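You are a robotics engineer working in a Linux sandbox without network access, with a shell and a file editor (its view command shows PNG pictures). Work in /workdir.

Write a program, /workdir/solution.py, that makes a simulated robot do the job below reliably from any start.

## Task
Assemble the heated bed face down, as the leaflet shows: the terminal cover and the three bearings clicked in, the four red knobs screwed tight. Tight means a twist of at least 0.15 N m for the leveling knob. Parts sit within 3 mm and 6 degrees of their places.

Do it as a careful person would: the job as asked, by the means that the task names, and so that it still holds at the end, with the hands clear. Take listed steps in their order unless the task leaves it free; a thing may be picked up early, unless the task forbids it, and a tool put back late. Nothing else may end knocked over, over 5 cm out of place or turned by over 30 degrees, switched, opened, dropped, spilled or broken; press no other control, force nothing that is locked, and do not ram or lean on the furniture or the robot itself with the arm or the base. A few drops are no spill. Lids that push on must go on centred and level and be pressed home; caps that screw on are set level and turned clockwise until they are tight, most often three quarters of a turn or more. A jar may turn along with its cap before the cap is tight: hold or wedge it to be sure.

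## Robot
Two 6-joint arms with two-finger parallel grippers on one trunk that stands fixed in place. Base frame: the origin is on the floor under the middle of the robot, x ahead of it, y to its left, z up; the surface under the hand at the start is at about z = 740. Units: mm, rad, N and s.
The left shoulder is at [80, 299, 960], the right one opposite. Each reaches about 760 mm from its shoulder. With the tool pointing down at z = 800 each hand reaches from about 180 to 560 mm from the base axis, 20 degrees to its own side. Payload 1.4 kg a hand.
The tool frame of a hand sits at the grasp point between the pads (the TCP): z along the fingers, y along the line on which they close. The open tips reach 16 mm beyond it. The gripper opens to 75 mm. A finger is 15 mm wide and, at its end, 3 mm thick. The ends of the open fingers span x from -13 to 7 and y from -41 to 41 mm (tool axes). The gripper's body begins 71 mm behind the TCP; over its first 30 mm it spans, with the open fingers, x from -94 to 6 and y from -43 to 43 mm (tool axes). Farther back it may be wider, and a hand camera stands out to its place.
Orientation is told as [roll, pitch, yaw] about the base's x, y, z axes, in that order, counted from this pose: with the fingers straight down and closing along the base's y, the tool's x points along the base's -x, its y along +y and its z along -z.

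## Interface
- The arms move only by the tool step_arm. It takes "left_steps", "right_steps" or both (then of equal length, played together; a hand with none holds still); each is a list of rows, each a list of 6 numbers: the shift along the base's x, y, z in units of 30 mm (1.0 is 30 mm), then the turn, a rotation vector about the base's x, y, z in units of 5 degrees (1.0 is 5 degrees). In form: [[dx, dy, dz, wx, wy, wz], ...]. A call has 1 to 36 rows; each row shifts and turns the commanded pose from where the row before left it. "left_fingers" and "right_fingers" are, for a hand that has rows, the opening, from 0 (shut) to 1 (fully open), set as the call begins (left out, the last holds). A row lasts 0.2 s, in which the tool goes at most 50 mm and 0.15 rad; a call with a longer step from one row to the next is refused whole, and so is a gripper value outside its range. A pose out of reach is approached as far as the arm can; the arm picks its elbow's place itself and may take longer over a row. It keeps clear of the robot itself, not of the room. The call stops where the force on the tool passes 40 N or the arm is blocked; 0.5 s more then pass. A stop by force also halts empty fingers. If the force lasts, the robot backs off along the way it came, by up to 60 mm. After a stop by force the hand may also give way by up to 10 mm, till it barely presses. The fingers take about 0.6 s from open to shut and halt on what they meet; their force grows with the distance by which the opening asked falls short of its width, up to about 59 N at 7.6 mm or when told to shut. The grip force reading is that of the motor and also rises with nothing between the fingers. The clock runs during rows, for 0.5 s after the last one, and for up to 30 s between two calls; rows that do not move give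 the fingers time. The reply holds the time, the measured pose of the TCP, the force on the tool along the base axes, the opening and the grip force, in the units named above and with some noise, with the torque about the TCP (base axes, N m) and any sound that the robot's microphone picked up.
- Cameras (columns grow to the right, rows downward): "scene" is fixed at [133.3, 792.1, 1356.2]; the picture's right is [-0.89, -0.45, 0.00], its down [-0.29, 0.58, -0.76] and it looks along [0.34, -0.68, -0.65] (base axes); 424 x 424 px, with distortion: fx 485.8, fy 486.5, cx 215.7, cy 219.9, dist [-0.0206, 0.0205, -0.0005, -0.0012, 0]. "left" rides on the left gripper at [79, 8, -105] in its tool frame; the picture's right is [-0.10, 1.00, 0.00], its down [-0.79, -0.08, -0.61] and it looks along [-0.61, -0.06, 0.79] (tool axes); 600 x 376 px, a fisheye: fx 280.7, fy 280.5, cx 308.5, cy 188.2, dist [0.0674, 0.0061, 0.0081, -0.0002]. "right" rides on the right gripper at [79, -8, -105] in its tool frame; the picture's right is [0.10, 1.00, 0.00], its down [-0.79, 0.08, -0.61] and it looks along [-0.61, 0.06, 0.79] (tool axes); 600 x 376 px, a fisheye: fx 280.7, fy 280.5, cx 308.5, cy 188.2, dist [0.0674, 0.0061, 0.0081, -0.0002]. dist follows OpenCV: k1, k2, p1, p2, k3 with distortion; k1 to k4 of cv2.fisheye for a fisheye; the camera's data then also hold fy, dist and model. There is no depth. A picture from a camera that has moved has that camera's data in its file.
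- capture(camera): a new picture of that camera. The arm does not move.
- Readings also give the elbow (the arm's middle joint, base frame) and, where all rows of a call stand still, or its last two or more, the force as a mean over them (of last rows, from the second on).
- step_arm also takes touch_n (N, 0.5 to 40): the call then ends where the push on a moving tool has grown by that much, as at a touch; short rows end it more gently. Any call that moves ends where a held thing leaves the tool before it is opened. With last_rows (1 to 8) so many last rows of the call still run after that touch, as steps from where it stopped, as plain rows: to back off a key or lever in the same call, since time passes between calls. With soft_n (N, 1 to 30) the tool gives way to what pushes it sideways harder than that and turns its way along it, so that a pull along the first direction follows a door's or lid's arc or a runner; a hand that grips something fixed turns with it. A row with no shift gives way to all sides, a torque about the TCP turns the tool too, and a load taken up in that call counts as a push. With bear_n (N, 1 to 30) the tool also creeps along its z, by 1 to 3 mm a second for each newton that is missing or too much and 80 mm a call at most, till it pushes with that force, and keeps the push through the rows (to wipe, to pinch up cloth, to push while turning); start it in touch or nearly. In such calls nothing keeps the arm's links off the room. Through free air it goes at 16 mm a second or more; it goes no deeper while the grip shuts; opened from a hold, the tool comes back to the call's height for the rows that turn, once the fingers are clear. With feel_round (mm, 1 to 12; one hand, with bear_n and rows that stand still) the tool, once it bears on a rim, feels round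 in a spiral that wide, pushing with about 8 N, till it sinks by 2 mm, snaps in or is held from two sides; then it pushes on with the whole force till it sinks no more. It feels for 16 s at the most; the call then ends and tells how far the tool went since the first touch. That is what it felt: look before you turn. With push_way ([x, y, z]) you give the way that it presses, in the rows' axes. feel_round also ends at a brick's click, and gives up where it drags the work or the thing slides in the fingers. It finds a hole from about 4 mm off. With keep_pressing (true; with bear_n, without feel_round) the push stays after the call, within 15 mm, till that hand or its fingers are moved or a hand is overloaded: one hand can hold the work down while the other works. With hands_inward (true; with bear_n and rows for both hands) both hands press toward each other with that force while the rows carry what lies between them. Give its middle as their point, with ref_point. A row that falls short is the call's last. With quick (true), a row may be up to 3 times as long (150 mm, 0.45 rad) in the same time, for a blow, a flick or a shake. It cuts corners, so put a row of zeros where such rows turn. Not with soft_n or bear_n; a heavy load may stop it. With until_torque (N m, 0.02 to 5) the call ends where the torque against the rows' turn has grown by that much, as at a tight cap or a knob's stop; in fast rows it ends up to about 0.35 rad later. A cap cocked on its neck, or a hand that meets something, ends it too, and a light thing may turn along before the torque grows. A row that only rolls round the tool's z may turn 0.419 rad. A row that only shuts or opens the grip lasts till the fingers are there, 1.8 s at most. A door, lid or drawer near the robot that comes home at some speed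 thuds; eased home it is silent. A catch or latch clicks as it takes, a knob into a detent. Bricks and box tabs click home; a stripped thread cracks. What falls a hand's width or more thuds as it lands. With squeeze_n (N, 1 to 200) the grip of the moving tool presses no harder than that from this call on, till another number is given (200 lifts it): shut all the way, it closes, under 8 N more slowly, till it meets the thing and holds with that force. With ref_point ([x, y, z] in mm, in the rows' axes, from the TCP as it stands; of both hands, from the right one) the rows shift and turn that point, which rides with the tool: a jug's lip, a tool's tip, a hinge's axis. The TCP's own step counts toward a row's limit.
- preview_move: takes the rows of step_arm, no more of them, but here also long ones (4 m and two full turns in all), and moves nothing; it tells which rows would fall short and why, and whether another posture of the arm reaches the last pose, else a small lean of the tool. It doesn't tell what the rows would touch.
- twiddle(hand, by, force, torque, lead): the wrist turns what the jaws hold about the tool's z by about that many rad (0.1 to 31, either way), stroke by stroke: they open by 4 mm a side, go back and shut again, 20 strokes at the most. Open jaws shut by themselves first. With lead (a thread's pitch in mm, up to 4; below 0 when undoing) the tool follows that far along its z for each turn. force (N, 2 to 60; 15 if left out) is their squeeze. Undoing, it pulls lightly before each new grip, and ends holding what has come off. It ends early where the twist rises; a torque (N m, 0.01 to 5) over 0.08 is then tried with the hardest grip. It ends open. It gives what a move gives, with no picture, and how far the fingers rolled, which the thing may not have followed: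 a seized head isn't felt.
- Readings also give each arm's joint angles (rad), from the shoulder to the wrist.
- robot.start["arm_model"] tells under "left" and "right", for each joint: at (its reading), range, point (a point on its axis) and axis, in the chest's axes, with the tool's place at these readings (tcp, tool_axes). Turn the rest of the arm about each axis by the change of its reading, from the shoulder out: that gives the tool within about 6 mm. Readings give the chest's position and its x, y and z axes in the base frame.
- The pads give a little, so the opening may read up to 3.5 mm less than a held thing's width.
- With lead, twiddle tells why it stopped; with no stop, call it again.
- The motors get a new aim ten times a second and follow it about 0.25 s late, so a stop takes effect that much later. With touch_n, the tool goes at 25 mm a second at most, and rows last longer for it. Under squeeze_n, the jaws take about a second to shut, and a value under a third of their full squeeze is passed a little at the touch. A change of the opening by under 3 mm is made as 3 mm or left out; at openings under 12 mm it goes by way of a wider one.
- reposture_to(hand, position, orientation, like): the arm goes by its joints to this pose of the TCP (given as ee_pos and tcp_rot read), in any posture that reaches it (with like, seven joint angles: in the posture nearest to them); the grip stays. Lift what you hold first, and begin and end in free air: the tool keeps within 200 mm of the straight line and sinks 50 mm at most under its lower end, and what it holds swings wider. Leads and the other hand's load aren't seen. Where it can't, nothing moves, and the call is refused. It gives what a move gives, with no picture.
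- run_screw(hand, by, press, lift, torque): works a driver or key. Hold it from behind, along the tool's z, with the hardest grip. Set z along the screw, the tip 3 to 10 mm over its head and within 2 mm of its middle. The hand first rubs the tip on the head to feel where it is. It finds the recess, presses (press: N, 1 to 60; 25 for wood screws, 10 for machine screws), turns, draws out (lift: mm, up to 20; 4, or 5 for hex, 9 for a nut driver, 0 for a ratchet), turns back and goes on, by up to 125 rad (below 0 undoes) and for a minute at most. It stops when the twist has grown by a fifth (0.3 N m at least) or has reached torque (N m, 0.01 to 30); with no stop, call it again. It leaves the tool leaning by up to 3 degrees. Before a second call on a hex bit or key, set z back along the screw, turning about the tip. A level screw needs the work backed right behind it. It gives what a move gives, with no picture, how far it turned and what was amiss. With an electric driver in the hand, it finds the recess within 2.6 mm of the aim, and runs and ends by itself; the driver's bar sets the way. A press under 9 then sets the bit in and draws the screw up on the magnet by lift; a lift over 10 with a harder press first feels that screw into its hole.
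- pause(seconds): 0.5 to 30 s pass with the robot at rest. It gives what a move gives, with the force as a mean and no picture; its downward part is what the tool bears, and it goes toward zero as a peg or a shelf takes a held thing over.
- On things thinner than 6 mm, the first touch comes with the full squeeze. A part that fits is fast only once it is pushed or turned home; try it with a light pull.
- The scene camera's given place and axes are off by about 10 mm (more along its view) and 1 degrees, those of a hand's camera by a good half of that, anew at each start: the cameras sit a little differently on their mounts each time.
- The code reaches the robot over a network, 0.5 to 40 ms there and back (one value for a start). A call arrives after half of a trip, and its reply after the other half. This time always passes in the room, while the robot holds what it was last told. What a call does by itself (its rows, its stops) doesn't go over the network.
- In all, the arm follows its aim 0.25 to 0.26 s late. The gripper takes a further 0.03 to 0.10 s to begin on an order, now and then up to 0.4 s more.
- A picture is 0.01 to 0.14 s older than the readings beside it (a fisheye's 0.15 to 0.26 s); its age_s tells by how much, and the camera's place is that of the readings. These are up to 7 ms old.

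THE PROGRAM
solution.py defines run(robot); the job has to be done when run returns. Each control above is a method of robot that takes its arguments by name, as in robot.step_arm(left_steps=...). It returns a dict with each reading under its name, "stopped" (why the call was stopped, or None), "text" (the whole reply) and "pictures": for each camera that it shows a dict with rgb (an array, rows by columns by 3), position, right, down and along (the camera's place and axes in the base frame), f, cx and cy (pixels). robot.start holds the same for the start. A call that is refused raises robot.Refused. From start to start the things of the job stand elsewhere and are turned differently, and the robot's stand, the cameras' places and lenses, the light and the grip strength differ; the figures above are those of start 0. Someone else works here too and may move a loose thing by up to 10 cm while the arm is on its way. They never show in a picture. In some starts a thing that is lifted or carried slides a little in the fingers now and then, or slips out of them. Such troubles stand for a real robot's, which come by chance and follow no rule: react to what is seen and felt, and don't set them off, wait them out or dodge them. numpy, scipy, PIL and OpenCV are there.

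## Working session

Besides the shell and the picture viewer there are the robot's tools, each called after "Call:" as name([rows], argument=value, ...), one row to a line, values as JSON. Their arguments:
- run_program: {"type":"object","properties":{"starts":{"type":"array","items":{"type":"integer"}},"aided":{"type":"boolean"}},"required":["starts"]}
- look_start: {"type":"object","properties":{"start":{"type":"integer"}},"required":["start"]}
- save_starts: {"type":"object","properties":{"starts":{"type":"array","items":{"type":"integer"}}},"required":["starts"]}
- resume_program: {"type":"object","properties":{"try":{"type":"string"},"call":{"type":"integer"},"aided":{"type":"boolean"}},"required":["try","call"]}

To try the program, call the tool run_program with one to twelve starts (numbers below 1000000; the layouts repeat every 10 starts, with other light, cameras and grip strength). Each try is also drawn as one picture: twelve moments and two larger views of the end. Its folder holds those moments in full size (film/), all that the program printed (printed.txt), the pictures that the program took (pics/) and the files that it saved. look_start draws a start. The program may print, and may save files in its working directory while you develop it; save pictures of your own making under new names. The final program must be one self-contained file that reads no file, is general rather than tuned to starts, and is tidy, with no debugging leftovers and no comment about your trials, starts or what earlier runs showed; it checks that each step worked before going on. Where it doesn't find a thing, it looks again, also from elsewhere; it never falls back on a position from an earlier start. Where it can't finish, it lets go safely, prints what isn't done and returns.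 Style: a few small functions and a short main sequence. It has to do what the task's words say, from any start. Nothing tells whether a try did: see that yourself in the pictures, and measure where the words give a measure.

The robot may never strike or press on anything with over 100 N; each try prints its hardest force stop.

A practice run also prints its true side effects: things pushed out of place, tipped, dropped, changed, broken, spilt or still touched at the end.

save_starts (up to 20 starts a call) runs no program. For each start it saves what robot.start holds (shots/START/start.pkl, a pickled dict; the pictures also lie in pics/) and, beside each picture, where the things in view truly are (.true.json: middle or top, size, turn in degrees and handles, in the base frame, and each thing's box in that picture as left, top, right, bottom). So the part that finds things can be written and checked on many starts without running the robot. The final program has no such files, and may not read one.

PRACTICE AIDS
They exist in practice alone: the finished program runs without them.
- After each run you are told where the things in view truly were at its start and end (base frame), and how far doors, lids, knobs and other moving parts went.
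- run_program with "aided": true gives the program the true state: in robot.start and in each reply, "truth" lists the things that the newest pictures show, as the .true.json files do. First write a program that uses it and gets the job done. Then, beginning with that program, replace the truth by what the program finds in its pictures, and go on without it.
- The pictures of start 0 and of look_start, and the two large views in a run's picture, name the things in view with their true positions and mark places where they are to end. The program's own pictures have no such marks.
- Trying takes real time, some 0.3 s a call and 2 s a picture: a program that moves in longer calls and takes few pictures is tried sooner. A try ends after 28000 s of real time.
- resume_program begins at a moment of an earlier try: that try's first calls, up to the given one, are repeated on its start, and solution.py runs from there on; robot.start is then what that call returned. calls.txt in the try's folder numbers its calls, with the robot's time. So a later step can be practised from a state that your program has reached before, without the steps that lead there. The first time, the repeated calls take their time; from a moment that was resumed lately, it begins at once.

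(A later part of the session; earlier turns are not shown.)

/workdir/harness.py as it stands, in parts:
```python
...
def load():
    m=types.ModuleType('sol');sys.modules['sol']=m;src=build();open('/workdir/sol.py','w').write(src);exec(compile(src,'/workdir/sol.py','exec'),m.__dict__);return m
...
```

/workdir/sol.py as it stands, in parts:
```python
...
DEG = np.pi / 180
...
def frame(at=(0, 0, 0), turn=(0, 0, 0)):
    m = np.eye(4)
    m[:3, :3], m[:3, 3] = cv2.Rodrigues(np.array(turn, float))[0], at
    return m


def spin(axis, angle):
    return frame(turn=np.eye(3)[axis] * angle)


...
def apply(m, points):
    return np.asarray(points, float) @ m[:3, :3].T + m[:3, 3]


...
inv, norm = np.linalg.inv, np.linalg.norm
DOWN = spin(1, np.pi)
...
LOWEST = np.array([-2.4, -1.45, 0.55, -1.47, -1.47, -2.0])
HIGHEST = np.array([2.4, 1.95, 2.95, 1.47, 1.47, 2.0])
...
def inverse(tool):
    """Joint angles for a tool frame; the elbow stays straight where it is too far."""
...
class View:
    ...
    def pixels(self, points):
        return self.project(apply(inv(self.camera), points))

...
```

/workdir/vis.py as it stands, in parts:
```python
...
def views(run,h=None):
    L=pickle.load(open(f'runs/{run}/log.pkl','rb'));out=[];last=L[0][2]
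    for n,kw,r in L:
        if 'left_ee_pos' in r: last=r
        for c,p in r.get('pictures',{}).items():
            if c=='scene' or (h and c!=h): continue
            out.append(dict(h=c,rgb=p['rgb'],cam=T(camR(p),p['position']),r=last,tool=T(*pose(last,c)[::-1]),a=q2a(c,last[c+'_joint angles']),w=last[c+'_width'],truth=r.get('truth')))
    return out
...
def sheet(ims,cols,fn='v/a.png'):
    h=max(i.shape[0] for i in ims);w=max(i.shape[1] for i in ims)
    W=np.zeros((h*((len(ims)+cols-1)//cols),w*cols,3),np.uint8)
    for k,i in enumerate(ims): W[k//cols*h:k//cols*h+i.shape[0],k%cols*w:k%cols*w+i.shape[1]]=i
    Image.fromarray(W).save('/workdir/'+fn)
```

View /workdir/v/a.png

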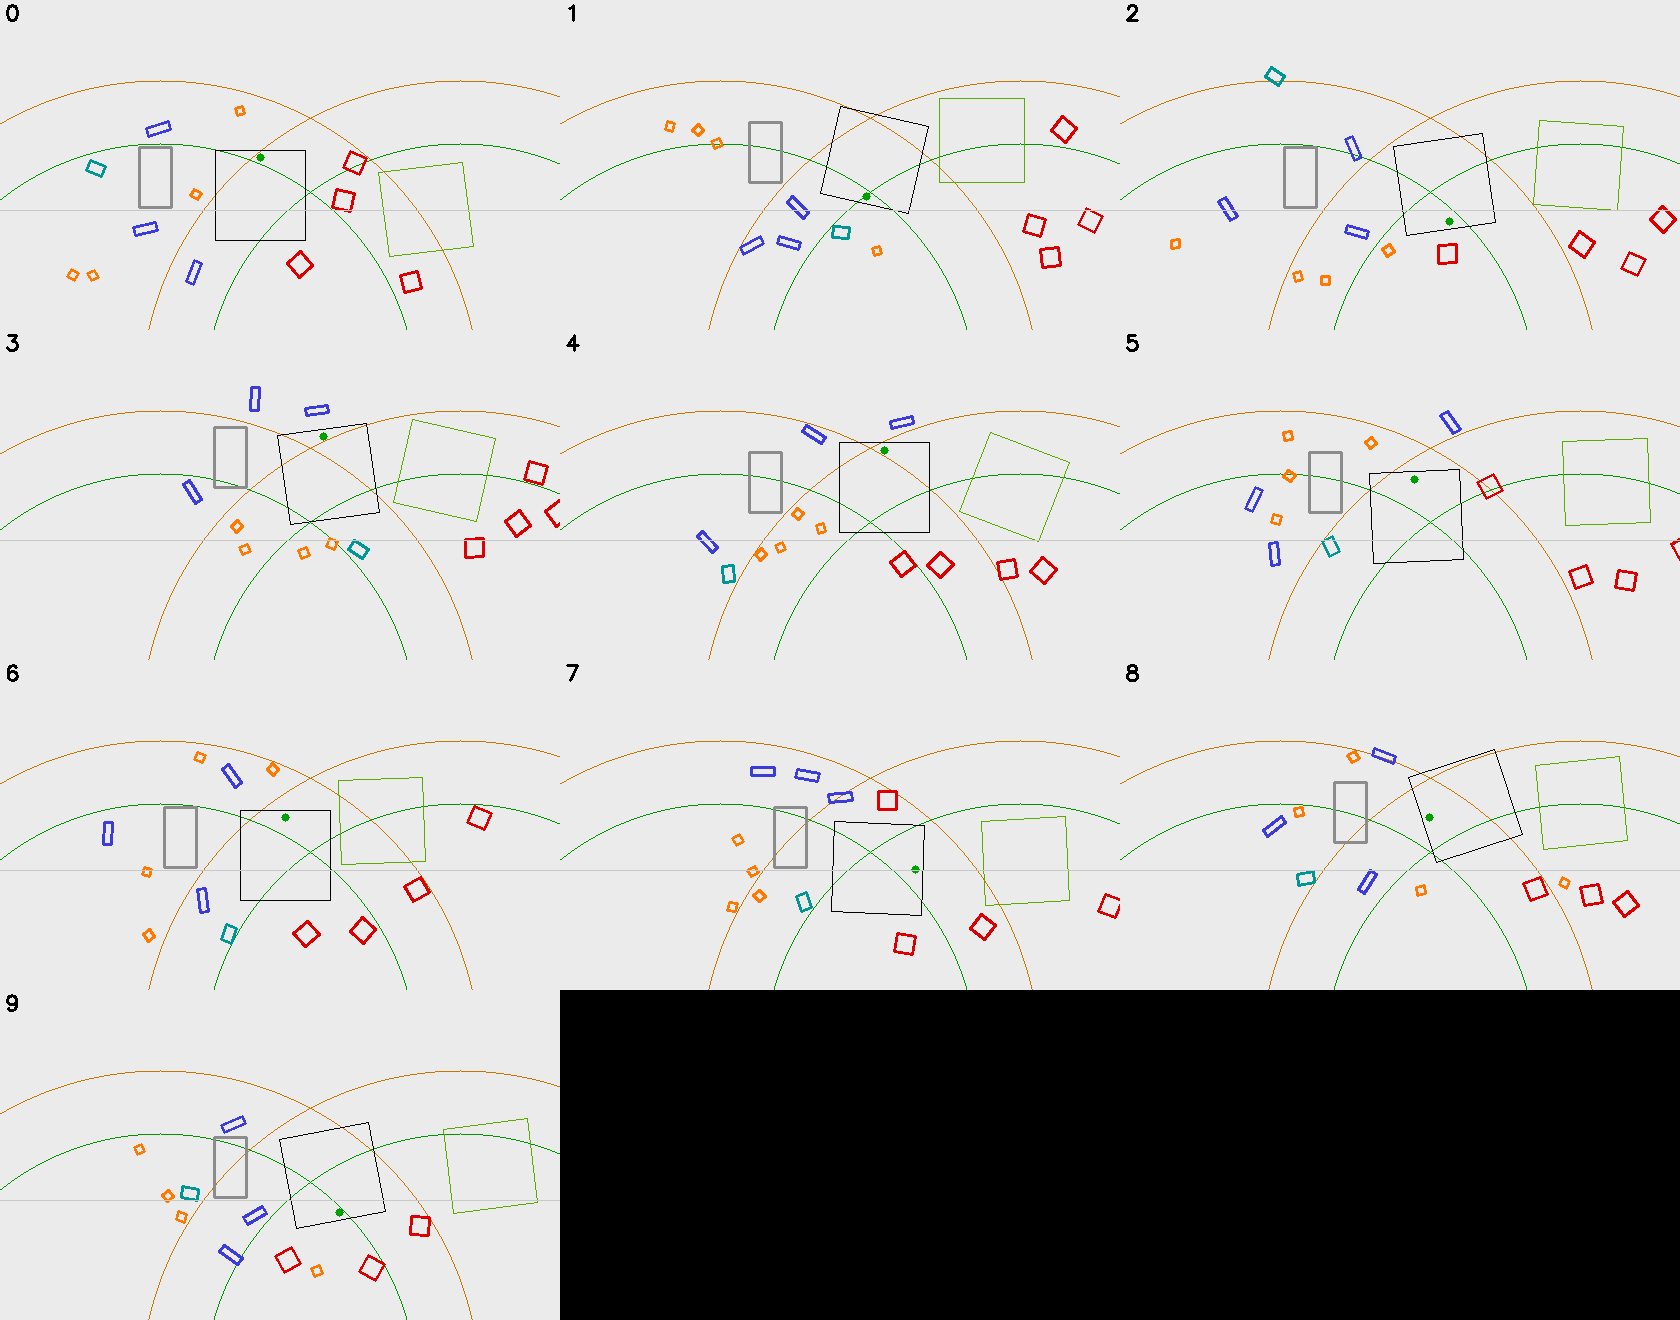

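```bash
cd /workdir; cat > t29.py <<'E'
import harness;S=harness.load()
from sol import *
import pickle
d=pickle.load(open('shots/3/start.pkl','rb'))
for j in d['arm_model']['left']['joints'] if 'joints' in d['arm_model']['left'] else d['arm_model']['left']: print(j)
base=np.array([0,0,960.])
def reach(R,z,pad,lo=.55):
    for r in range(780,400,-2):
        T=frame((r,0,z-960))@R@frame(-np.array(pad));q=inverse(T)
        if q[2]>lo and min(HIGHEST-q)>.03 and min((q-LOWEST)[[0,1,3,4,5]])>.03: return r,q,T
    return 0,None,None
for ang in (0,13,30,45,60,73,90):
  for inc in (0,10,20,30):
    best=(0,)
    for s in (0,180):
      for tilt in range(-40,61,2):
        for i in (-inc,inc):
            R=spin(2,(ang+s)*DEG)@spin(0,i*DEG)@spin(1,-tilt*DEG)@DOWN
            r,q,T=reach(R,747,(-.5,0,11))
            if r>best[0] and apply(T,(85,0,-113))[2]+960>740+28: best=(r,s,tilt,i,q.round(2),round(apply(T,(85,0,-113))[2]+220))
    print(ang,inc,best)
E
time python3 t29.py
```

```text
at
range
point
axis
slides
tcp
tool_axes
0 0 (680, 0, 46, 0, array([ 0.  ,  1.43,  0.56,  0.35, -0.  ,  0.  ]), 32)
0 10 (680, 0, 46, -10, array([ 0.05,  1.44,  0.55,  0.35, -0.15,  0.09]), 31)
0 20 (678, 0, 46, -20, array([ 0.09,  1.45,  0.57,  0.31, -0.31,  0.19]), 30)
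0 30 (676, 0, 46, -30, array([ 0.13,  1.47,  0.56,  0.27, -0.45,  0.3 ]), 28)
13 0 (676, 0, 46, 0, array([-0.04,  1.42,  0.57,  0.37,  0.19,  0.19]), 32)
13 10 (684, 0, 46, -10, array([0.01, 1.43, 0.57, 0.33, 0.04, 0.28]), 31)
13 20 (690, 0, 46, -20, array([ 0.05,  1.44,  0.58,  0.26, -0.11,  0.37]), 30)
13 30 (696, 0, 46, -30, array([ 0.09,  1.48,  0.57,  0.2 , -0.25,  0.48]), 28)
30 0 (660, 0, 46, 0, array([-0.08,  1.42,  0.56,  0.46,  0.42,  0.45]), 32)
30 10 (678, 0, 46, -10, array([-0.04,  1.42,  0.57,  0.37,  0.29,  0.52]), 31)
30 20 (694, 0, 46, -20, array([-0.  ,  1.43,  0.6 ,  0.26,  0.16,  0.61]), 30)
30 30 (710, 0, 46, -30, array([0.03, 1.48, 0.56, 0.17, 0.03, 0.7 ]), 28)
45 0 (634, 0, 46, 0, array([-0.12,  1.41,  0.56,  0.61,  0.6 ,  0.73]), 32)
45 10 (662, 0, 46, -10, array([-0.09,  1.42,  0.56,  0.48,  0.49,  0.77]), 31)
45 20 (686, 0, 46, -20, array([-0.05,  1.43,  0.59,  0.33,  0.39,  0.83]), 30)
45 30 (708, 0, 46, -30, array([-0.02,  1.46,  0.59,  0.19,  0.29,  0.9 ]), 28)
60 0 (604, 180, -40, 0, array([-0.24,  1.48,  0.57,  0.87,  0.66, -1.94]), 157)
60 10 (634, 0, 46, -10, array([-0.13,  1.41,  0.55,  0.66,  0.66,  1.06]), 31)
60 20 (666, 0, 46, -20, array([-0.1 ,  1.43,  0.58,  0.47,  0.59,  1.09]), 30)
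60 30 (696, 0, 46, -30, array([-0.08,  1.47,  0.56,  0.31,  0.52,  1.13]), 28)
73 0 (558, 0, 44, 0, array([-0.16,  1.37,  0.57,  1.07,  0.76,  1.39]), 37)
73 10 (600, 0, 46, -10, array([-0.15,  1.4 ,  0.56,  0.88,  0.77,  1.38]), 31)
73 20 (638, 0, 40, -20, array([-0.11,  1.4 ,  0.56,  0.7 ,  0.62,  1.35]), 45)
73 30 (674, 0, 38, -30, array([-0.08,  1.44,  0.55,  0.5 ,  0.54,  1.35]), 46)
90 0 (528, 0, 6, 0, array([0.05, 1.34, 0.55, 1.25, 0.1 , 1.52]), 121)
90 10 (572, 0, 4, -10, array([0.06, 1.34, 0.55, 1.06, 0.06, 1.51]), 123)
90 20 (616, 0, 6, -20, array([0.04, 1.36, 0.56, 0.87, 0.09, 1.53]), 114)
90 30 (658, 0, 10, -30, array([0.02, 1.4 , 0.55, 0.66, 0.16, 1.55]), 100)
real	0m56.500s
user	0m56.345s
sys	0m0.115s
```

```bash
cd /workdir; python3 - <<'E'
import pickle
d=pickle.load(open('shots/3/start.pkl','rb'))
m=d['arm_model']['left']
print(m['range']);print(m['at'])
E
grep -n "preview" t*.py | head -3; cat ex.py | head -40; ls runs/032_start3 runs/032_start3/pics | head -30
```

```text
[[-2.58309, 3.01942], [-1.53589, 2.05949], [0.0, 0.0], [0.03491, 3.05433], [-1.53589, 1.53589], [0.03491, 3.10669], [-2.05949, 2.05949]]
[0.61523, 0.40561, 0.0, 1.44409, 1.2884, 1.57272, 0.61034]
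from dev import *
class Ex:
    def __init__(s,robot):
        s.robot=robot; s.r=robot.start; s.log=[]
        s.cmd={h:pose(s.r,h) for h in ('left','right')}
        s.log.append(('start',{},robot.start))
    def call(s,name,**kw):
        r=getattr(s.robot,name)(**kw)
        s.log.append((name,kw,r))
        if 'left_ee_pos' in r: s.r=r
        return r
    def show(s,h,tag=''):
        r=s.r
        print(tag,'t',r['t'],r[h+'_ee_pos'],r[h+'_tcp_rot'],'F',r[h+'_wrist_force'],'T',r[h+'_torque'],'w',r[h+'_width'],r[h+'_finger_force'],'q',r[h+'_joint angles'],r['stopped'])
    def go(s,h,p,R,fingers=None,step=30,ang=0.1,still=1,**kw):
        p0,Ra=s.cmd[h]; p=np.array(p,float)
        w=logR(R@Ra.T); d=p-p0
        n=int(max(1,np.ceil(np.linalg.norm(d)/step),np.ceil(np.linalg.norm(w)/ang)))
        rows=[list(d/n/30)+list(w/n/(5*D))]*n+[[0.]*6]*still
        a={h+'_steps':rows}
        if fingers is not None: a[h+'_fingers']=fingers
        r=s.call('step_arm',**a,**kw)
        s.cmd[h]=(p,R)
        return r
    def cap(s,c): return s.call('capture',camera=c)
    def save(s,name='log.pkl'): pickle.dump(s.log,open(name,'wb'))
LO=np.array([-2.5,-1.5,0.45,-1.5,-1.5,-2.02]);HI=np.array([2.5,2.0,3.0,1.5,1.5,2.02])
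def okpose(h,p,R):
    a=IK(h,np.array(p,float),R)
    return a is not None and (a>LO).all() and (a<HI).all()
def goj(s,h,p,R,still=1,**kw):
    """joint-space line"""
    p0,Ra=s.cmd[h];a0=IK(h,p0,Ra);a1=IK(h,np.array(p,float),R)
    n=int(np.ceil(max(np.abs(a1-a0).max()/.08,1)))
    while True:
        ps=[FK(h,a0+(a1-a0)*k/n) for k in range(n+1)]
        rows=[list((b[0]-a[0])/30)+list(logR(b[1]@a[1].T)/(5*D)) for a,b in zip(ps,ps[1:])]
        rr=np.array(rows)
        if np.linalg.norm(rr[:,:3],axis=1).max()<1.5 and np.linalg.norm(rr[:,3:],axis=1).max()<1.6: break
        n+=1
runs/032_start3:
calls.txt
film
film.png
log.pkl
o.txt
pics
printed.txt
solution.py
state.pkl
views.pkl

runs/032_start3/pics:
000_left.json
000_left.png
000_right.json
000_right.png
000_scene.json
000_scene.png
005_left.json
005_left.png
008_left.json
008_left.png
010_left.json
010_left.png
013_left.json
013_left.png
015_left.json
015_left.png
018_left.json
```

```bash
cd /workdir; for r in 037 039 040 041; do echo "=== $r"; sed -n '/^def main/,$p' runs/${r}_start0/solution.py | head -40| cut -c1-250; grep -v "look bed" runs/${r}_start0/o.txt | cut -c1-190 | head -32; done
```

```text
=== 037
def main(robot):
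    A,V,TR,bed=restore(robot,'036_start0');X=world(A['left'],TR);bed=flat(bed)
    MOUNTED.extend([('cover',frame((0,75,4))),('carriage',frame((0,0,22)))]+[('spacer',frame((*s,4))) for s in SCREWS])
    GH['bearing']=8.5
    for (x,y,yaw),k in zip([(402,329,-77),(315,232,-21),(602,303,-72)],(2,0,1)):
        pose=X@level(x,y,yaw*DEG);s=frame((*HOLDERS[k],26.5))
        a,y,tilt,goal=plan(A.values(),'bearing',pose,[bed@s,bed@s@spin(2,np.pi)],(0,np.pi))
        held=dpick(a,'bearing',pose,heading(pose)+y,tilt,10,X=X);seat=inv(bed)@goal
        bed,ok=set_on(a,'bearing',held,bed,seat,12,.5,deep=30)
        goal=bed@seat;T=goal@inv(held);pt=apply(held,(0,0,7.5))
        for f in (3,6,10,15,20,25,30,35):
            if a.reply.get('heard') or a.reply['stopped']: break
            press(a,T,f,pt);where(a,held,goal,'F%d'%f)
        snap(robot,a.name,'pushed');tprint(robot,'linear','heated','carriage')
        a.play([a.solve(T)]*2);hold(a,4,opening=24);a.line(lifted(T,60));snap(robot,a.name,'done');tprint(robot,'linear','carriage')
    park(a)
    pickle.dump((A,V,TR,bed),open('state.pkl','wb'));print('\n\n\n')
def run(robot): harness.drive(main,robot)
plan bearing 0.8 left 0 6 [-0.52  0.81  1.46  0.84 -0.14 -1.03]
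bearing hover [-1.4  0.1  0.   0.   0.  -1.4] 0.6
shut tcp [405.6 337.8 757.5] cmd [406.  337.5 757.5] F [-0.08, 0.18, 0.01] T [-0.04, 0.03, -0.04] w 13.7 54.0 dq [ 0  0  0 -2  0  0] None 
held [-0.5  0.3  0.1  0.   0.  -0.4] 0.71
free z [0.  0.1 0.1 0.  0.  0. ] 0.72
pad in part [0.4 0.  8.5]
  settle 0.50 miss [ 0.58 -0.24] h 3.1 turn [-0.1  0.  -0.6]
  settle 0.50 miss [-0.58  0.18] h 3.2 turn [-0.2  0.2  0.9]
  settle 0.31 miss [-0.3   0.27] h 3.2 turn [-0.2  0.2  0.3]
 DAB off 0.0: 12.0 [ -1.6   2.1 -12.    0.6   1.3   0.1] F [-2.7, 1.4, 3.5] w 13.7 dq [ 0 42 -2 14 -5  5]  
   T heated bed [471.0, 100.0, 763.0] -90.0 0 [740.0, 786.0]
F3 [-1.   1.4  0.5  0.3  0.7  0. ] F [5.1, -2.4, 3.1] w 13.7 dq [ -2   8  22 -26  -3   2]  
F6 [-1.2  0.9  0.   0.3  0.6 -0.1] F [4.8, -1.1, 6.4] w 13.7 dq [ -1  25  25 -23  -7   1]  
F10 [-1.8  1.1 -0.4  0.3  0.7 -0.1] F [4.6, -2.1, 9.7] w 13.7 dq [ -1  45  34 -29 -11   0]  
F15 [-2.   1.6 -1.2  0.3  0.8 -0. ] F [1.6, -1.3, 13.8] w 13.7 dq [ -2  69  47 -36 -16  -1]  
F20 [-2.4  1.2 -1.6  0.1  0.3 -0.1] F [1.7, -1.4, 19.0] w 13.7 dq [  0 102  44 -26 -22  -2]  heard: snap
   T heated bed [471.0, 100.0, 763.0] -90.0 0 [740.0, 786.0]
   T bed carriage [470.0, 99.0, 774.0] -90.0 0 [762.0, 787.0]
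   T linear bearing [434.0, 99.0, 774.0] -90.0 3 [767.0, 782.0]
   T linear bearing [315.0, 232.0, 747.0] -21.0 0 [740.0, 755.0]
   T linear bearing [602.0, 303.0, 747.0] -72.0 0 [740.0, 755.0]
   T bed carriage [470.0, 99.0, 774.0] -90.0 0 [762.0, 787.0]
   T linear bearing [434.0, 99.0, 775.0] -90.0 3 [767.0, 783.0]
   T linear bearing [315.0, 232.0, 747.0] -21.0 0 [740.0, 755.0]
   T linear bearing [602.0, 303.0, 747.0] -72.0 0 [740.0, 755.0]
plan bearing 0.6 left 0 9 [-0.37  1.01  1.09  1.01 -0.2  -1.16]
bearing hover [-0.7  2.6 -0.   0.   0.  -0.8] 0.41
bearing hover [-1.3  0.4  0.   0.   0.  -2. ] 0.49
shut tcp [319.8 239.4 757.4] cmd [319.4 239.2 757.3] F [-1.06, 0.09, 0.03] T [-0.02, 0.11, -0.03] w 13.7 48.8 dq [ 0  0  1  1 -3  0] None 
held [-0.2  0.9 -0.   0.   0.  -0.7] 0.7
free z [ 0.1 -0.1 -0.2  0.   0.  -0. ] 0.72
pad in part [ 0.8 -0.1  8.7]
=== 039
def main(robot):
    A,V,TR,bed=restore(robot,'036_start0');X=world(A['left'],TR);bed=flat(bed)
    MOUNTED.extend([('cover',frame((0,75,4))),('carriage',frame((0,0,22)))]+[('spacer',frame((*s,4))) for s in SCREWS])
    a=A['left'];GH['knob']=9
    pose=X@level(331,20,42*DEG);y=az(a,(396,175))
    held=dpick(a,'knob',pose,y,0,10,X=X)
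    seat=frame((-75.33,-75.33,24.5));seat=seat@spin(2,heading(inv(bed)@a.tool()@held))
    bed,ok=set_on(a,'knob',held,bed,seat,21.5,.4,deep=25)
    snap(robot,a.name,'on');tprint(robot,'knob','heated')
    print([t for t in robot.truth if 'knob' in t['name']][:1])
    pickle.dump((A,V,TR,bed,held,seat),open('state.pkl','wb'));print('calls',len(robot.log)-1)
    r=a.take(robot.twiddle(hand=a.name,by=6.3,lead=0.7));print(r['text']);where(a,held,bed@seat,'tw')
    snap(robot,a.name,'tw');tprint(robot,'knob','heated')
    print('\n\n\n')
def run(robot): harness.drive(main,robot)
knob hover [-0.1  1.3 -0.1  0.   0.  14.8] 0.99
shut tcp [341.6  27.4 758.9] cmd [341.7  27.4 758.7] F [-2.86, 2.31, 0.02] T [-0.06, -0.02, 0.04] w 34.7 55.5 dq [ 1  0  1 -1 -1  0] None 
held [ 0.1 -0.1 -0.2  0.   0.   0.7] 0.99
free z [ 0.1 -0.1 -0.2 -0.  -0.  -0.1] 0.99
pad in part [ 0.  -0.1 10. ]
  settle 0.29 miss [-0.06 -0.1 ] h 2.2 turn [ 0.  -0.1  0. ]
 DAB off 0.0: 1.7 [-0.6  0.2 -1.7  0.2  0.5  0. ] F [-4.7, 1.3, 3.0] w 34.7 dq [ 0 39  1 -1  0  4]  
   T heated bed [471.0, 100.0, 763.0] -90.0 0 [740.0, 786.0]
   T heated bed [471.0, 100.0, 763.0] -90.0 0 [740.0, 786.0]
   T leveling knob [395.0, 175.0, 792.0] 43.0 0 [785.0, 799.0]
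   T leveling knob [534.0, -90.0, 746.0] 155.0 0 [740.0, 753.0]
   T leveling knob [459.0, -67.0, 746.0] 168.0 0 [740.0, 753.0]
   T leveling knob [296.0, -202.0, 746.0] -168.0 0 [740.0, 753.0]
[{'name': 'leveling knob', 'centre': [395.0, 175.0, 792.0], 'size': [36.0, 36.0, 13.0], 'yaw': 43.0, 'tilt': 0, 'foot_top_z': [785.0, 799.0]}]
calls 23
t: 556.9
left_ee_pos: [401.5, 180.8, 801.0]
left_tcp_rot: [0.0, -0.047, -1.955]
left_wrist_force: [-1.1, 0.1, 2.3]
left_mean force: [-0.68, 0.67, 0.9]
left_torque: [0.02, 0.06, -0.02]
left_width: 0.0
left_finger_force: 0.0
left_joint angles: [0.436, 0.534, 0.0, 1.885, 0.719, 1.524, -1.518]
left_elbow: [200.0, 235.0, 1186.9]
right_ee_pos: [256.9, -415.7, 943.0]
right_tcp_rot: [-0.019, 0.051, -0.098]
right_wrist_force: [-0.4, -0.1, 0.4]
right_mean force: [-0.94, 0.15, 0.44]
right_torque: [0.02, 0.03, 0.01]
right_width: 46.4
right_finger_force: 0.1
=== 040
def main(robot):
    A,V,TR,bed,held,seat=restore(robot,'039_start0')
    a=A['left'];goal=bed@seat;ax=(a.tool()@held)[:3,3];T0=a.tool(way=0);print(a.joints)
    for k in range(5):
        turn(a,ax,-20*DEG,sink=4,T0=frame(ax)@spin(2,-20*k*DEG)@frame(-ax)@T0);where(a,held,goal,'t%d'%k)
        snap(robot,a.name,'t');print(tk(robot),'|',tk(robot,'heated'),a.reply['left_torque'])
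    a.line(lifted(a.tool(),6),3);where(a,held,goal,'up');snap(robot,a.name,'t');print(tk(robot),'|',tk(robot,'heated'))
    print('\n\n\n')
def run(robot): harness.drive(main,robot)
[-0.337  0.67   1.641  0.848 -0.046 -0.009]
t0 [  0.7   0.3  18.4  -0.    0.4 -19.8] F [3.5, -0.8, -0.5] w 34.7 dq [-2 -1  5 -6  4  1]  
[396.0, 175.0, 789.0] yaw 23.0 tilt 0 z [783.0, 796.0] | [471.0, 100.0, 763.0] yaw -90.0 tilt 0 z [740.0, 786.0] [0.02, 0.06, 0.02]
t1 [  1.    0.   17.1  -0.    0.3 -39.8] F [0.8, 0.8, -0.5] w 34.7 dq [-2 -4  6 -4  3  0]  
[396.0, 175.0, 788.0] yaw 3.0 tilt 0 z [781.0, 794.0] | [471.0, 100.0, 763.0] yaw -90.0 tilt 0 z [740.0, 786.0] [-0.01, 0.01, 0.01]
t2 [  0.9  -0.3  16.4  -0.1   0.4 -59.8] F [3.6, -1.3, -1.7] w 34.7 dq [-2 -6  7 -5  4  0]  
[396.0, 174.0, 787.0] yaw -17.0 tilt 0 z [781.0, 794.0] | [471.0, 100.0, 763.0] yaw -90.0 tilt 0 z [740.0, 786.0] [0.0, 0.04, 0.02]
t3 [  0.6   0.4  18.8  -0.1   0.2 -80. ] F [2.7, -0.9, -1.4] w 34.7 dq [-3  0  5 -8  4  3]  
[396.0, 175.0, 790.0] yaw -37.0 tilt 0 z [783.0, 796.0] | [471.0, 100.0, 763.0] yaw -90.0 tilt 0 z [740.0, 786.0] [0.02, 0.04, 0.0]
t4 [ -0.1   1.4  18.2   0.1  -0.1 -99.8] F [-1.4, 1.6, -1.1] w 34.7 dq [-3  3 -2 -2  3  2]  
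[395.0, 175.0, 789.0] yaw -57.0 tilt 0 z [783.0, 796.0] | [471.0, 100.0, 763.0] yaw -90.0 tilt 0 z [740.0, 786.0] [-0.03, -0.04, 0.02]
up [  0.7   1.4  25.2  -0.    0.  -99.9] F [1.5, -0.4, -0.5] w 34.7 dq [-1 -1  6 -6  1  2]  
[396.0, 175.0, 796.0] yaw -57.0 tilt 0 z [790.0, 803.0] | [471.0, 100.0, 763.0] yaw -90.0 tilt 0 z [740.0, 786.0]




=== 041
def main(robot):
    A,V,TR,bed,held,seat=restore(robot,'039_start0')
    a=A['left'];goal=bed@seat;ax=(a.tool()@held)[:3,3];T0=a.tool(way=0)
    def rep(t): where(a,held,goal,t);snap(robot,a.name,'t');print('    ',tk(robot),'|',tk(robot,'heated'),a.reply['left_torque'])
    turn(a,ax,40*DEG,sink=4,T0=T0);rep('in');T=frame(ax)@spin(2,40*DEG)@frame(-ax)@T0
    for d in (8,12,16,20,25,30):
        a.line(lifted(T,-d),3);rep('down%d'%d)
        if a.tool()[2,3]>T[2,3]-d+7: break
    pickle.dump((A,V,TR,bed,held,seat),open('state.pkl','wb'));print('calls',len(robot.log)-1)
    T=frame((0,0,a.tool()[2,3]-T[2,3]))@T
    for k in range(4):
        turn(a,ax,-35*DEG,sink=7,T0=frame(ax)@spin(2,-35*k*DEG)@frame(-ax)@T);rep('t%d'%k)
    a.line(lifted(a.tool(),6),3);rep('up')
    print('\n\n\n')
def run(robot): harness.drive(main,robot)
in [ 1.   0.1 18.5  0.7 -0.2 39.2] F [1.9, -0.5, -0.1] w 34.7 dq [ 3  0  5 -5 -9  6]  
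     [396.0, 174.0, 789.0] yaw 82.0 tilt 1 z [783.0, 796.0] | [471.0, 100.0, 763.0] yaw -90.0 tilt 0 z [740.0, 786.0] [0.01, 0.04, -0.05]
down8 [ 0.4  0.4 15.3  0.4 -0.1 39.8] F [-2.9, 1.4, -0.1] w 34.7 dq [ 1  4  0 -2 -5  1]  
     [396.0, 174.0, 786.0] yaw 82.0 tilt 0 z [780.0, 793.0] | [471.0, 100.0, 763.0] yaw -90.0 tilt 0 z [740.0, 786.0] [0.03, -0.08, -0.03]
down12 [ 0.8  0.  10.7  0.2 -0.3 39.8] F [-3.8, 0.7, -0.3] w 34.7 dq [ 1  5 -3  3 -4  1]  
     [396.0, 174.0, 781.0] yaw 82.0 tilt 0 z [775.0, 788.0] | [471.0, 100.0, 763.0] yaw -90.0 tilt 0 z [740.0, 786.0] [0.06, -0.02, -0.01]
down16 [-0.5 -0.7  4.4  0.2  0.4 39.7] F [0.2, 0.2, 0.5] w 34.7 dq [ 1 -2  0  0  0  3]  
     [395.0, 174.0, 776.0] yaw 82.0 tilt 0 z [769.0, 782.0] | [470.0, 99.0, 763.0] yaw -89.0 tilt 0 z [740.0, 786.0] [-0.15, -0.2, 0.02]
down20 [-0.2 -1.1  4.3  0.2  0.3 39.7] F [-1.8, 1.4, 2.0] w 34.7 dq [ 3  4  3 -7 -1  1]  
     [395.0, 174.0, 776.0] yaw 82.0 tilt 0 z [769.0, 782.0] | [470.0, 99.0, 763.0] yaw -89.0 tilt 0 z [740.0, 786.0] [-0.04, -0.14, -0.04]
down25 [-0.2 -0.6  4.1  0.2  0.3 39.8] F [-2.9, 0.9, 5.9] w 34.7 dq [  1  11   6 -18   0   1]  
     [395.0, 174.0, 776.0] yaw 83.0 tilt 0 z [769.0, 782.0] | [470.0, 99.0, 763.0] yaw -89.0 tilt 0 z [740.0, 786.0] [0.01, -0.13, 0.03]
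calls 12
t0 [ 0.2 -0.3  4.   0.1  0.7  5.6] F [0.5, -0.4, 4.4] w 34.6 dq [ -2   5  12 -24   4  -5]  
     [395.0, 174.0, 776.0] yaw 48.0 tilt 0 z [769.0, 782.0] | [470.0, 99.0, 763.0] yaw -89.0 tilt 0 z [740.0, 786.0] [0.19, -0.12, 0.02]
t1 [  0.   -0.5   3.8   0.2   0.8 -29.4] F [-1.6, 0.2, 5.3] w 34.6 dq [  0   3  16 -28   2  -6]  
     [395.0, 174.0, 775.0] yaw 13.0 tilt 0 z [769.0, 782.0] | [470.0, 99.0, 763.0] yaw -89.0 tilt 0 z [740.0, 786.0] [0.18, -0.15, 0.03]
t2 [ -0.2   0.1   3.7   0.4   0.5 -64.5] F [1.0, -1.2, 7.0] w 34.6 dq [  1   6  11 -22  -2  -7]  
     [395.0, 174.0, 775.0] yaw -22.0 tilt 0 z [769.0, 782.0] | [470.0, 99.0, 763.0] yaw -89.0 tilt 0 z [740.0, 786.0] [-0.04, 0.12, 0.05]
t3 [ -0.4   1.    3.3   0.3   0.7 -99.6] F [-2.0, -0.3, 8.5] w 34.6 dq [  1   7  10 -24  -3  -5]  
     [395.0, 174.0, 775.0] yaw -57.0 tilt 0 z [769.0, 782.0] | [470.0, 99.0, 763.0] yaw -90.0 tilt 0 z [740.0, 786.0] [-0.01, -0.05, 0.05]
up [ -0.6   1.    4.    0.3   0.7 -99.6] F [-3.5, 1.4, 0.5] w 34.6 dq [ 1 -8 -5 13  0  0]  
     [395.0, 174.0, 775.0] yaw -57.0 tilt 0 z [769.0, 782.0] | [470.0, 99.0, 763.0] yaw -90.0 tilt 0 z [740.0, 786.0] [0.01, -0.14, 0.04]
```

```bash
cd /workdir; for r in 042 044; do echo "=== $r"; sed -n '/^def main/,$p' runs/${r}_start0/solution.py | head -40| cut -c1-250; grep -v "look bed" runs/${r}_start0/o.txt | cut -c1-170 | head -24; done; ls runs/038_start0 runs/037_start0 runs/039_start0
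```

```text
=== 042
def main(robot):
    A,V,TR,bed,held,seat=restore(robot,'041_start0')
    a=A['left'];goal=bed@seat
    def rep(t): where(a,held,goal,t);snap(robot,a.name,'t');print('    ',a.reply['t'],tk(robot),'|',tk(robot,'heated'),a.reply['left_torque'])
    for k in range(6):
        t=time.time();r=a.take(robot.twiddle(hand=a.name,by=9.4,lead=0.7,torque=0.2));a.aim=a.joints;rep('tw %.0fs'%(time.time()-t))
        if r['stopped'] and k>1: break
    print('\n\n\n')
def run(robot): harness.drive(main,robot)
tw 105s [   0.6   -2.    -1.9    1.8    0.7 -123. ] F [0.66, 0.53, 1.92] w 75.0 dq [0 0 0 0 0 0]  fingers rolled: 2.478 | strokes: 4
     605.5 [395.0, 172.0, 775.0] yaw -55.0 tilt 0 z [769.0, 782.0] | [471.0, 98.0, 763.0] yaw -89.0 tilt 0 z [740.0, 786.0] [0.04, 0.0, 0.06]
tw 68s [   2.6   -0.8   -2.2    2.6    2.1 -123.5] F [2.0, -1.2, 1.2] w 35.2 dq [0 0 0 0 0 0] the arm has no room for the strokes fingers rolled: 0.052 | strokes: 3 | sto
     636.4 [396.0, 171.0, 775.0] yaw -55.0 tilt 0 z [769.0, 782.0] | [472.0, 97.0, 763.0] yaw -89.0 tilt 0 z [740.0, 786.0] [-0.04, 0.06, 0.07]
tw 129s [   5.4   -1.3   -3.9    3.8    3.  -124. ] F [3.2, -2.2, 3.8] w 34.6 dq [0 0 0 0 0 0] the arm has no room for the strokes fingers rolled: 0.052 | strokes: 3 | st
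     691.4 [397.0, 168.0, 775.0] yaw -42.0 tilt 0 z [769.0, 782.0] | [474.0, 95.0, 763.0] yaw -89.0 tilt 0 z [740.0, 786.0] [0.02, 0.05, 0.06]




=== 044
def main(robot):
    A,V,TR,bed=restore(robot,'036_start0');X=world(A['left'],TR);bed=flat(bed)
    MOUNTED.extend([('cover',frame((0,75,4))),('carriage',frame((0,0,22)))]+[('spacer',frame((*s,4))) for s in SCREWS])
    a=A['left'];o=A['right'];GH['knob']=9
    pose=X@level(331,20,42*DEG);sc=np.array([-75.33,75.33]);y=az(a,apply(bed,(*sc,0)))
    held=dpick(a,'knob',pose,y,12*DEG,10,X=X)
    seat=frame((*sc,24.5));seat=seat@spin(2,heading(inv(bed)@a.tool()@held))
    bed,ok=set_on(a,'knob',held,bed,seat,21.5,.4,(0,.7,-.7,1.4,-1.4),deep=5);assert ok
    goal=bed@seat
    a.line(lifted(goal,1)@inv(held),4,free=False);where(a,held,goal,'down')
    spot=apply(bed,(73,0,4));T=hand(spot+(0,0,5),az(o,spot),30*DEG);print(strain(o,T),o.solve(T))
    o.travel(lifted(T,25),opening=0);o.line(lifted(T,3),6);press(o,lifted(T,-1),12,(0,0,14));show(o,'hold');print(T[:3,3])
    snap(robot,'scene','on');tprint(robot,'knob','heated')
    pickle.dump((A,V,TR,bed,held,seat),open('state.pkl','wb'));print('calls',len(robot.log)-1)
    def rep(t):
        g=gap(goal,a.tool()@held);print(t,'t %.0f'%a.reply['t'],g[:3].round(1),'dq',((a.aim-a.joints)*1000).round().astype(int),a.reply['left_torque'],a.reply['left_wrist_force'],a.width,a.reply['stopped'] or '',a.reply.get('heard',''))
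    at=lambda ang,dz=0:lifted(goal,dz)@spin(2,ang*DEG)@inv(held)
    print([(x,round(margin(a.solve(at(x,4))),2)) for x in range(-120,121,20)])
    def go(f,t,dz,pace=7,**k): return a.follow([a.solve(at(x,dz)) for x in np.linspace(f,t,int(abs(t-f)/pace)+2)[1:]],**k)
    go(0,-90,1);total=90;rep('first')
    for k in range(3):
        t0=time.time();dz=4.5-total/360*.7
        a.play([a.solve(at(-90,dz))]*2,opening=47);rep(' open');go(-90,90,dz);rep(' back');hold(a,3,opening=32);rep(' shut')
        go(90,-90,dz,until_torque=.2);total+=180;rep('  %d'%total)
        snap(robot,a.name,'t');print('    ',tk(robot),'|',tk(robot,'heated'),'%.0fs'%(time.time()-t0))
        if a.reply['stopped']: break
    print('\n\n\n')
def run(robot): harness.drive(main,robot)
knob hover [ 0.9  1.7 -0.1  0.   0.  15.3] 1.0
shut tcp [341.   28.1 757. ] cmd [340.5  28.3 756.9] F [-0.85, 0.53, 0.03] T [-0.04, -0.02, 0.02] w 34.7 55.0 dq [-1  0  1  1  1  1] None 
held [-0.2 -0.1 -0.2  0.   0.  -0.2] 0.98
free z [ 0.2 -0.1 -0.2  0.  -0.   0. ] 0.98
pad in part [ 0.2 -0.6  8.5]
  settle 0.42 miss [-0.39 -1.63] h 3.3 turn [-0.   0.  -0.2]
  settle 0.41 miss [-0.64  0.01] h 3.3 turn [ 0.5  0.  -0.2]
  settle 0.46 miss [0.18 0.05] h 3.3 turn [ 0.7 -0.1 -0.3]
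 DAB off 0.0: 8.4 [-0.1  0.  -8.4  0.9  0.7 -0.4] F [-3.7, 0.7, 1.3] w 34.7 dq [ 0 25  2  9  2  0]  
down [ 0.7 -0.2  4.4  0.1 -0.1  0. ] F [-0.3, -0.3, 1.1] w 34.7 dq [ 0  3  8 -9 -2 -1]  
0.004078083430025832 [ 0.672  0.931  1.415  0.316 -0.045 -0.088]
hold tcp [476.6  27.3 757.5] cmd [433.1  -3.8 701.3] F [2.2, 1.2, 14.7] T [0.06, 0.0, 0.02] w 0.0 45.0 dq [ 6 83 46 69 -2 -1] None 
[478.074  31.637 756.542]
   T heated bed [471.0, 100.0, 763.0] -90.0 0 [740.0, 786.0]
   T leveling knob [546.0, 175.0, 776.0] 42.0 0 [769.0, 782.0]
   T leveling knob [534.0, -90.0, 746.0] 155.0 0 [740.0, 753.0]
   T leveling knob [459.0, -67.0, 746.0] 168.0 0 [740.0, 753.0]
calls 38
[(-120, np.float64(-0.09)), (-100, np.float64(0.23)), (-80, np.float64(0.33)), (-60, np.float64(0.37)), (-40, np.float64(0.41)), (-20, np.float64(0.43)), (0, np.float64(0
first t 560 [0.  0.9 4.1] dq [  0  -2  16 -17   0  -6] [-0.01, -0.24, 0.06] [-4.7, -0.1, -0.4] 34.7  
 open t 561 [0.1 1.2 4.2] dq [-1 -5 10 -7  0 -6] [0.05, 0.01, 0.02] [-1.1, -0.3, -0.7] 46.7  
 back t 568 [ 0.4 -2.7  5.6] dq [  4  -8  21 -15  -1  -1] [-0.02, 0.0, -0.04] [-2.0, 0.4, 0.0] 46.7  
 shut t 569 [-0.9 -2.6  5.8] dq [  5  -7  19 -19  -1  -1] [0.0, -0.07, -0.09] [-0.3, -0.8, 0.5] 35.2  
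  270 t 577 [0.3 3.6 5.6] dq [ -2  -9  22 -19 -11  -8] [0.03, -0.04, 0.07] [-10.1, 1.0, -0.3] 35.1  
runs/037_start0:
calls.txt
d001_held.png
d002_over.png
d003_touch.png
d004_pushed.png
d005_done.png
d006_held.png
d007_over.png
d008_touch.png
d009_pushed.png
d010_done.png
d011_held.png
d012_over.png
d013_touch.png
d014_pushed.png
d015_done.png
film
film.png
log.pkl
o.txt
pics
printed.txt
solution.py
state.pkl

runs/038_start0:
calls.txt
film
film.png
log.pkl
o.txt
pics
printed.txt
solution.py
views.pkl

runs/039_start0:
calls.txt
d001_held.png
d002_over.png
d003_touch.png
d004_on.png
d005_tw.png
film
film.png
log.pkl
o.txt
pics
printed.txt
solution.py
state.pkl
```

```bash
cd /workdir; grep -v "look bed" runs/037_start0/o.txt | grep -v "T linear bearing \[\(315\|602\|434\)" | grep -v "T bed\|T heated"| cut -c1-150 | tail -36; cat runs/038_start0/solution.py | tail -12; cat t26.py t27.py | cut -c1-220 | head -50
```

```text
F15 [-2.9  1.  -0.3  0.1  0.8 -0.3] F [4.5, -1.1, 14.5] w 13.7 dq [  1  84  47 -25  -5   3]  
F20 [-3.1  2.  -1.   0.3  0.8 -0.3] F [2.9, -1.7, 18.3] w 13.7 dq [ -1 113  59 -27 -10   3]  
F25 [-3.4  2.2 -1.8  0.3  0.8 -0.3] F [0.5, 0.0, 21.5] w 13.7 dq [ -1 140  72 -29 -12   2]  
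F30 [-5.5  3.  -3.3  0.5  1.2 -0.3] F [-2.6, 1.3, 27.5] w 13.7 dq [ -1 168  82 -34 -15   1]  
F35 [-7.9  4.  -8.6  0.7  1.9 -0.3] F [0.2, 0.4, 29.2] w 13.7 dq [ -1 186  95 -37 -18   1]  
   T linear bearing [435.0, 99.0, 775.0] -90.0 3 [767.0, 783.0]
   T linear bearing [507.0, 128.0, 776.0] -89.0 5 [767.0, 785.0]
   T linear bearing [435.0, 99.0, 775.0] -90.0 3 [767.0, 783.0]
   T linear bearing [507.0, 128.0, 776.0] -89.0 5 [767.0, 785.0]
plan bearing 9.1 left 0 36 [-0.32  0.94  1.28  0.7  -0.64 -1.15]
bearing hover [-2.7  3.2 -0.   0.   0.   0.2] 0.6
shut tcp [603.2 321.5 755.8] cmd [603.2 322.3 755.8] F [0.93, 0.53, 0.08] T [-0.02, -0.05, -0.03] w 13.7 48.4 dq [ 0  2 -4  4  1 -3] None 
held [ 0.6 -3.4  0.5  0.   0.  -1. ] 0.85
free z [-0.2  1.3  0.6  0.   0.   0.2] 0.92
pad in part [-2.8 -0.1  8.2]
  settle 0.46 miss [1.19 0.13] h 1.8 turn [ 0.6 -0.2 -0.5]
  settle 0.44 miss [-0.16 -0.37] h 2.1 turn [0.4 0.4 0.4]
 DAB off 0.0: 8.5 [-2.4  0.2 -8.5  0.7  1.4  0.3] F [-6.5, 3.0, 6.9] w 13.7 dq [-2 56  0  4  4  0]  
F3 [-1.6  0.2  3.4  0.1  0.8  0.4] F [6.4, -0.1, 5.2] w 13.7 dq [ -1  20  22 -12  24  -9]  
F6 [-2.1  0.3  2.7  0.2  0.7  0.3] F [2.6, 0.5, 5.3] w 13.7 dq [ 0 39 26  3 43 -9]  
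F10 [-2.4  0.9  2.   0.3  0.8  0.4] F [-0.1, 0.9, 8.6] w 13.7 dq [ 0 63 38 18 68 -9]  
F15 [-2.7  1.5  1.1  0.4  0.7  0.4] F [2.8, -0.6, 15.3] w 13.7 dq [ -1  93  51  38 103 -10]  
F20 [-3.2  2.4 -0.1  0.6  0.8  0.3] F [0.2, -0.1, 18.2] w 13.7 dq [ -1 121  66  55 137  -7]  
F25 [-5.7  3.9 -4.8  1.1  1.1  0.1] F [-1.2, 0.7, 22.8] w 14.0 dq [  0 146  76  75 167  -3]  
F30 [-8.   5.7 -9.6  1.4  1.8  0.2] F [0.1, -0.6, 26.8] w 14.0 dq [ -2 167  91  91 201  -4]  
F35 [-1.2  0.2  1.2 -0.   0.2 -0. ] F [-2.1, 1.3, 0.8] w 14.0 dq [0 2 0 0 7 0]  stops so far: 1
   T linear bearing [435.0, 99.0, 775.0] -90.0 3 [767.0, 783.0]
   T linear bearing [507.0, 128.0, 776.0] -89.0 5 [767.0, 785.0]
   T linear bearing [507.0, 70.0, 776.0] -89.0 6 [767.0, 786.0]
   T linear bearing [435.0, 99.0, 775.0] -90.0 3 [767.0, 783.0]
   T linear bearing [507.0, 128.0, 776.0] -89.0 5 [767.0, 785.0]
   T linear bearing [507.0, 70.0, 776.0] -90.0 16 [765.0, 787.0]




def main(robot):
    A,V,TR,bed=restore(robot,'036_start0');X=world(A['left'],TR);bed=flat(bed)
    MOUNTED.extend([('cover',frame((0,75,4))),('carriage',frame((0,0,22)))]+[('spacer',frame((*s,4))) for s in SCREWS])
    a=A['left'];W=[]
    for p,yaw,tilt,h in [((0,0),0,-15,110),((0,0),0,20,85),((0,20),0,-25,100),((0,0),-90,-15,110),((0,0),-90,20,85),((0,-20),0,35,80),((0,36),-90,-25,95),((0,0),-45,0,100)]:
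        spot=apply(bed,(*p,30));T=spin(2,yaw*DEG)@spin(1,-tilt*DEG)@DOWN
        sight=apply(T@a.eye(),(0,-np.sin(.3),np.cos(.3)))-(T@a.eye())[:3,3];c=(T@a.eye())[:3,3]
        d=(TABLE+h+c[2]-spot[2])/-sight[2];T=frame(spot-sight*d-c)@T
        if strain(a,T)==np.inf: print('skip',p,yaw,tilt);continue
        a.travel(T,opening=75);b,v=look(a,None,np.eye(4),bed);W.append((v,b))
    pickle.dump(W,open('views.pkl','wb'));print('\n\n\n')
def run(robot): harness.drive(main,robot)
import harness,pickle;S=harness.load()
from sol import *
from dbg import *
from rig import fmt,ortho
import vis,sys
W=[(s,)+w for s in (3,7,11) for w in pickle.load(open(f'runs/032_start{s}/views.pkl','rb')) if w[0]=='bearing']
S.TINTS['dark']=(0,-1,0)
def outl(eye):
    a=np.arange(0,360,3)*DEG;n=np.c_[0*a,np.cos(a),np.sin(a)];v=(0,0,7.5)-eye;v/=norm(v)
    sky=a[(n@v<0)&(v[2]-2*(n@v)*n[:,2]>0)]
    arc=np.linspace(sky.min(),sky.max(),7)
    P=np.array([(x,7.5*np.cos(t),7.5+7.5*np.sin(t)) for x in(-22.5,22.5) for t in arc])
    band=silhouette(P,eye);side=np.sign(eye[0])
    if abs(eye[0])<22.5+.25*norm(eye): return [(band,'dull')]
    end=ring(6.5,22.5*side)[:,[2,0,1]]+(0,0,7.5)
    return [(band[(band[:,:,0]*side<0).any(1)],'dull'),(silhouette(end,eye),'dark')]
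ims=[]
for s,k,p,v in W:
    q,sh=fit(v,outl,p,(8,8,.05,.001,.001,.1),8);print(s,fmt(gap(p,q))[[0,1,5]],(inv(p)@q)[:2,3].round(1),round(sh,2))
    ims.append(overlay(v,[(outl,q)],crop='auto',sc=3))
    rb=v.rgb[...,0]-v.rgb[...,2];v.rgb=np.repeat(rb[...,None]*2,3,2);ims.append(overlay(v,[(outl,q)],crop='auto',sc=3))
vis.sheet([im for k,im in enumerate(ims) if (k//2)%3==0][:20],5)
import harness,pickle
S=harness.load()
from sol import *
from rig import *
import vis
W=pickle.load(open('runs/038_start0/views.pkl','rb'))
ims=[]
for v,b in W:
    c=inv(b)@v.camera;print(c[:3,3].round(1))
    ims.append(ortho(v,b,27,-64,64,-56,56,5,10,1.2))
vis.sheet(ims,2)
```

```bash
cd /workdir; cat > t30.py <<'E'
import harness,pickle
S=harness.load()
from sol import *
from rig import *
import vis
from PIL import Image
W=pickle.load(open('runs/038_start0/views.pkl','rb'))
ims=[]
for v,b in W:
    c=inv(b)@v.camera;print(c[:3,3].round(1))
    p=v.pixels(apply(b,(0,0,27)));x,y=int(p[0]),int(p[1])
    im=np.clip(v.rgb,0,255).astype(np.uint8)[max(y-85,0):y+85,x-115:x+115]
    ims.append(cv2.resize(im,None,fx=3,fy=3,interpolation=cv2.INTER_CUBIC))
for n in ('d002_over','d003_touch'):
    im=np.array(Image.open('runs/037_start0/%s.png'%n));print(im.shape)
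    ims.append(cv2.resize(im[60:230,190:420],None,fx=3,fy=3,interpolation=cv2.INTER_CUBIC))
vis.sheet(ims,2)
E
python3 t30.py
```

```text
[  -5.5 -114.3  162.9]
[-111.6    3.7  160. ]
[  -9.6 -158.5  124.1]
[-47.6 -42.5 218.7]
(376, 600, 3)
(376, 600, 3)
```

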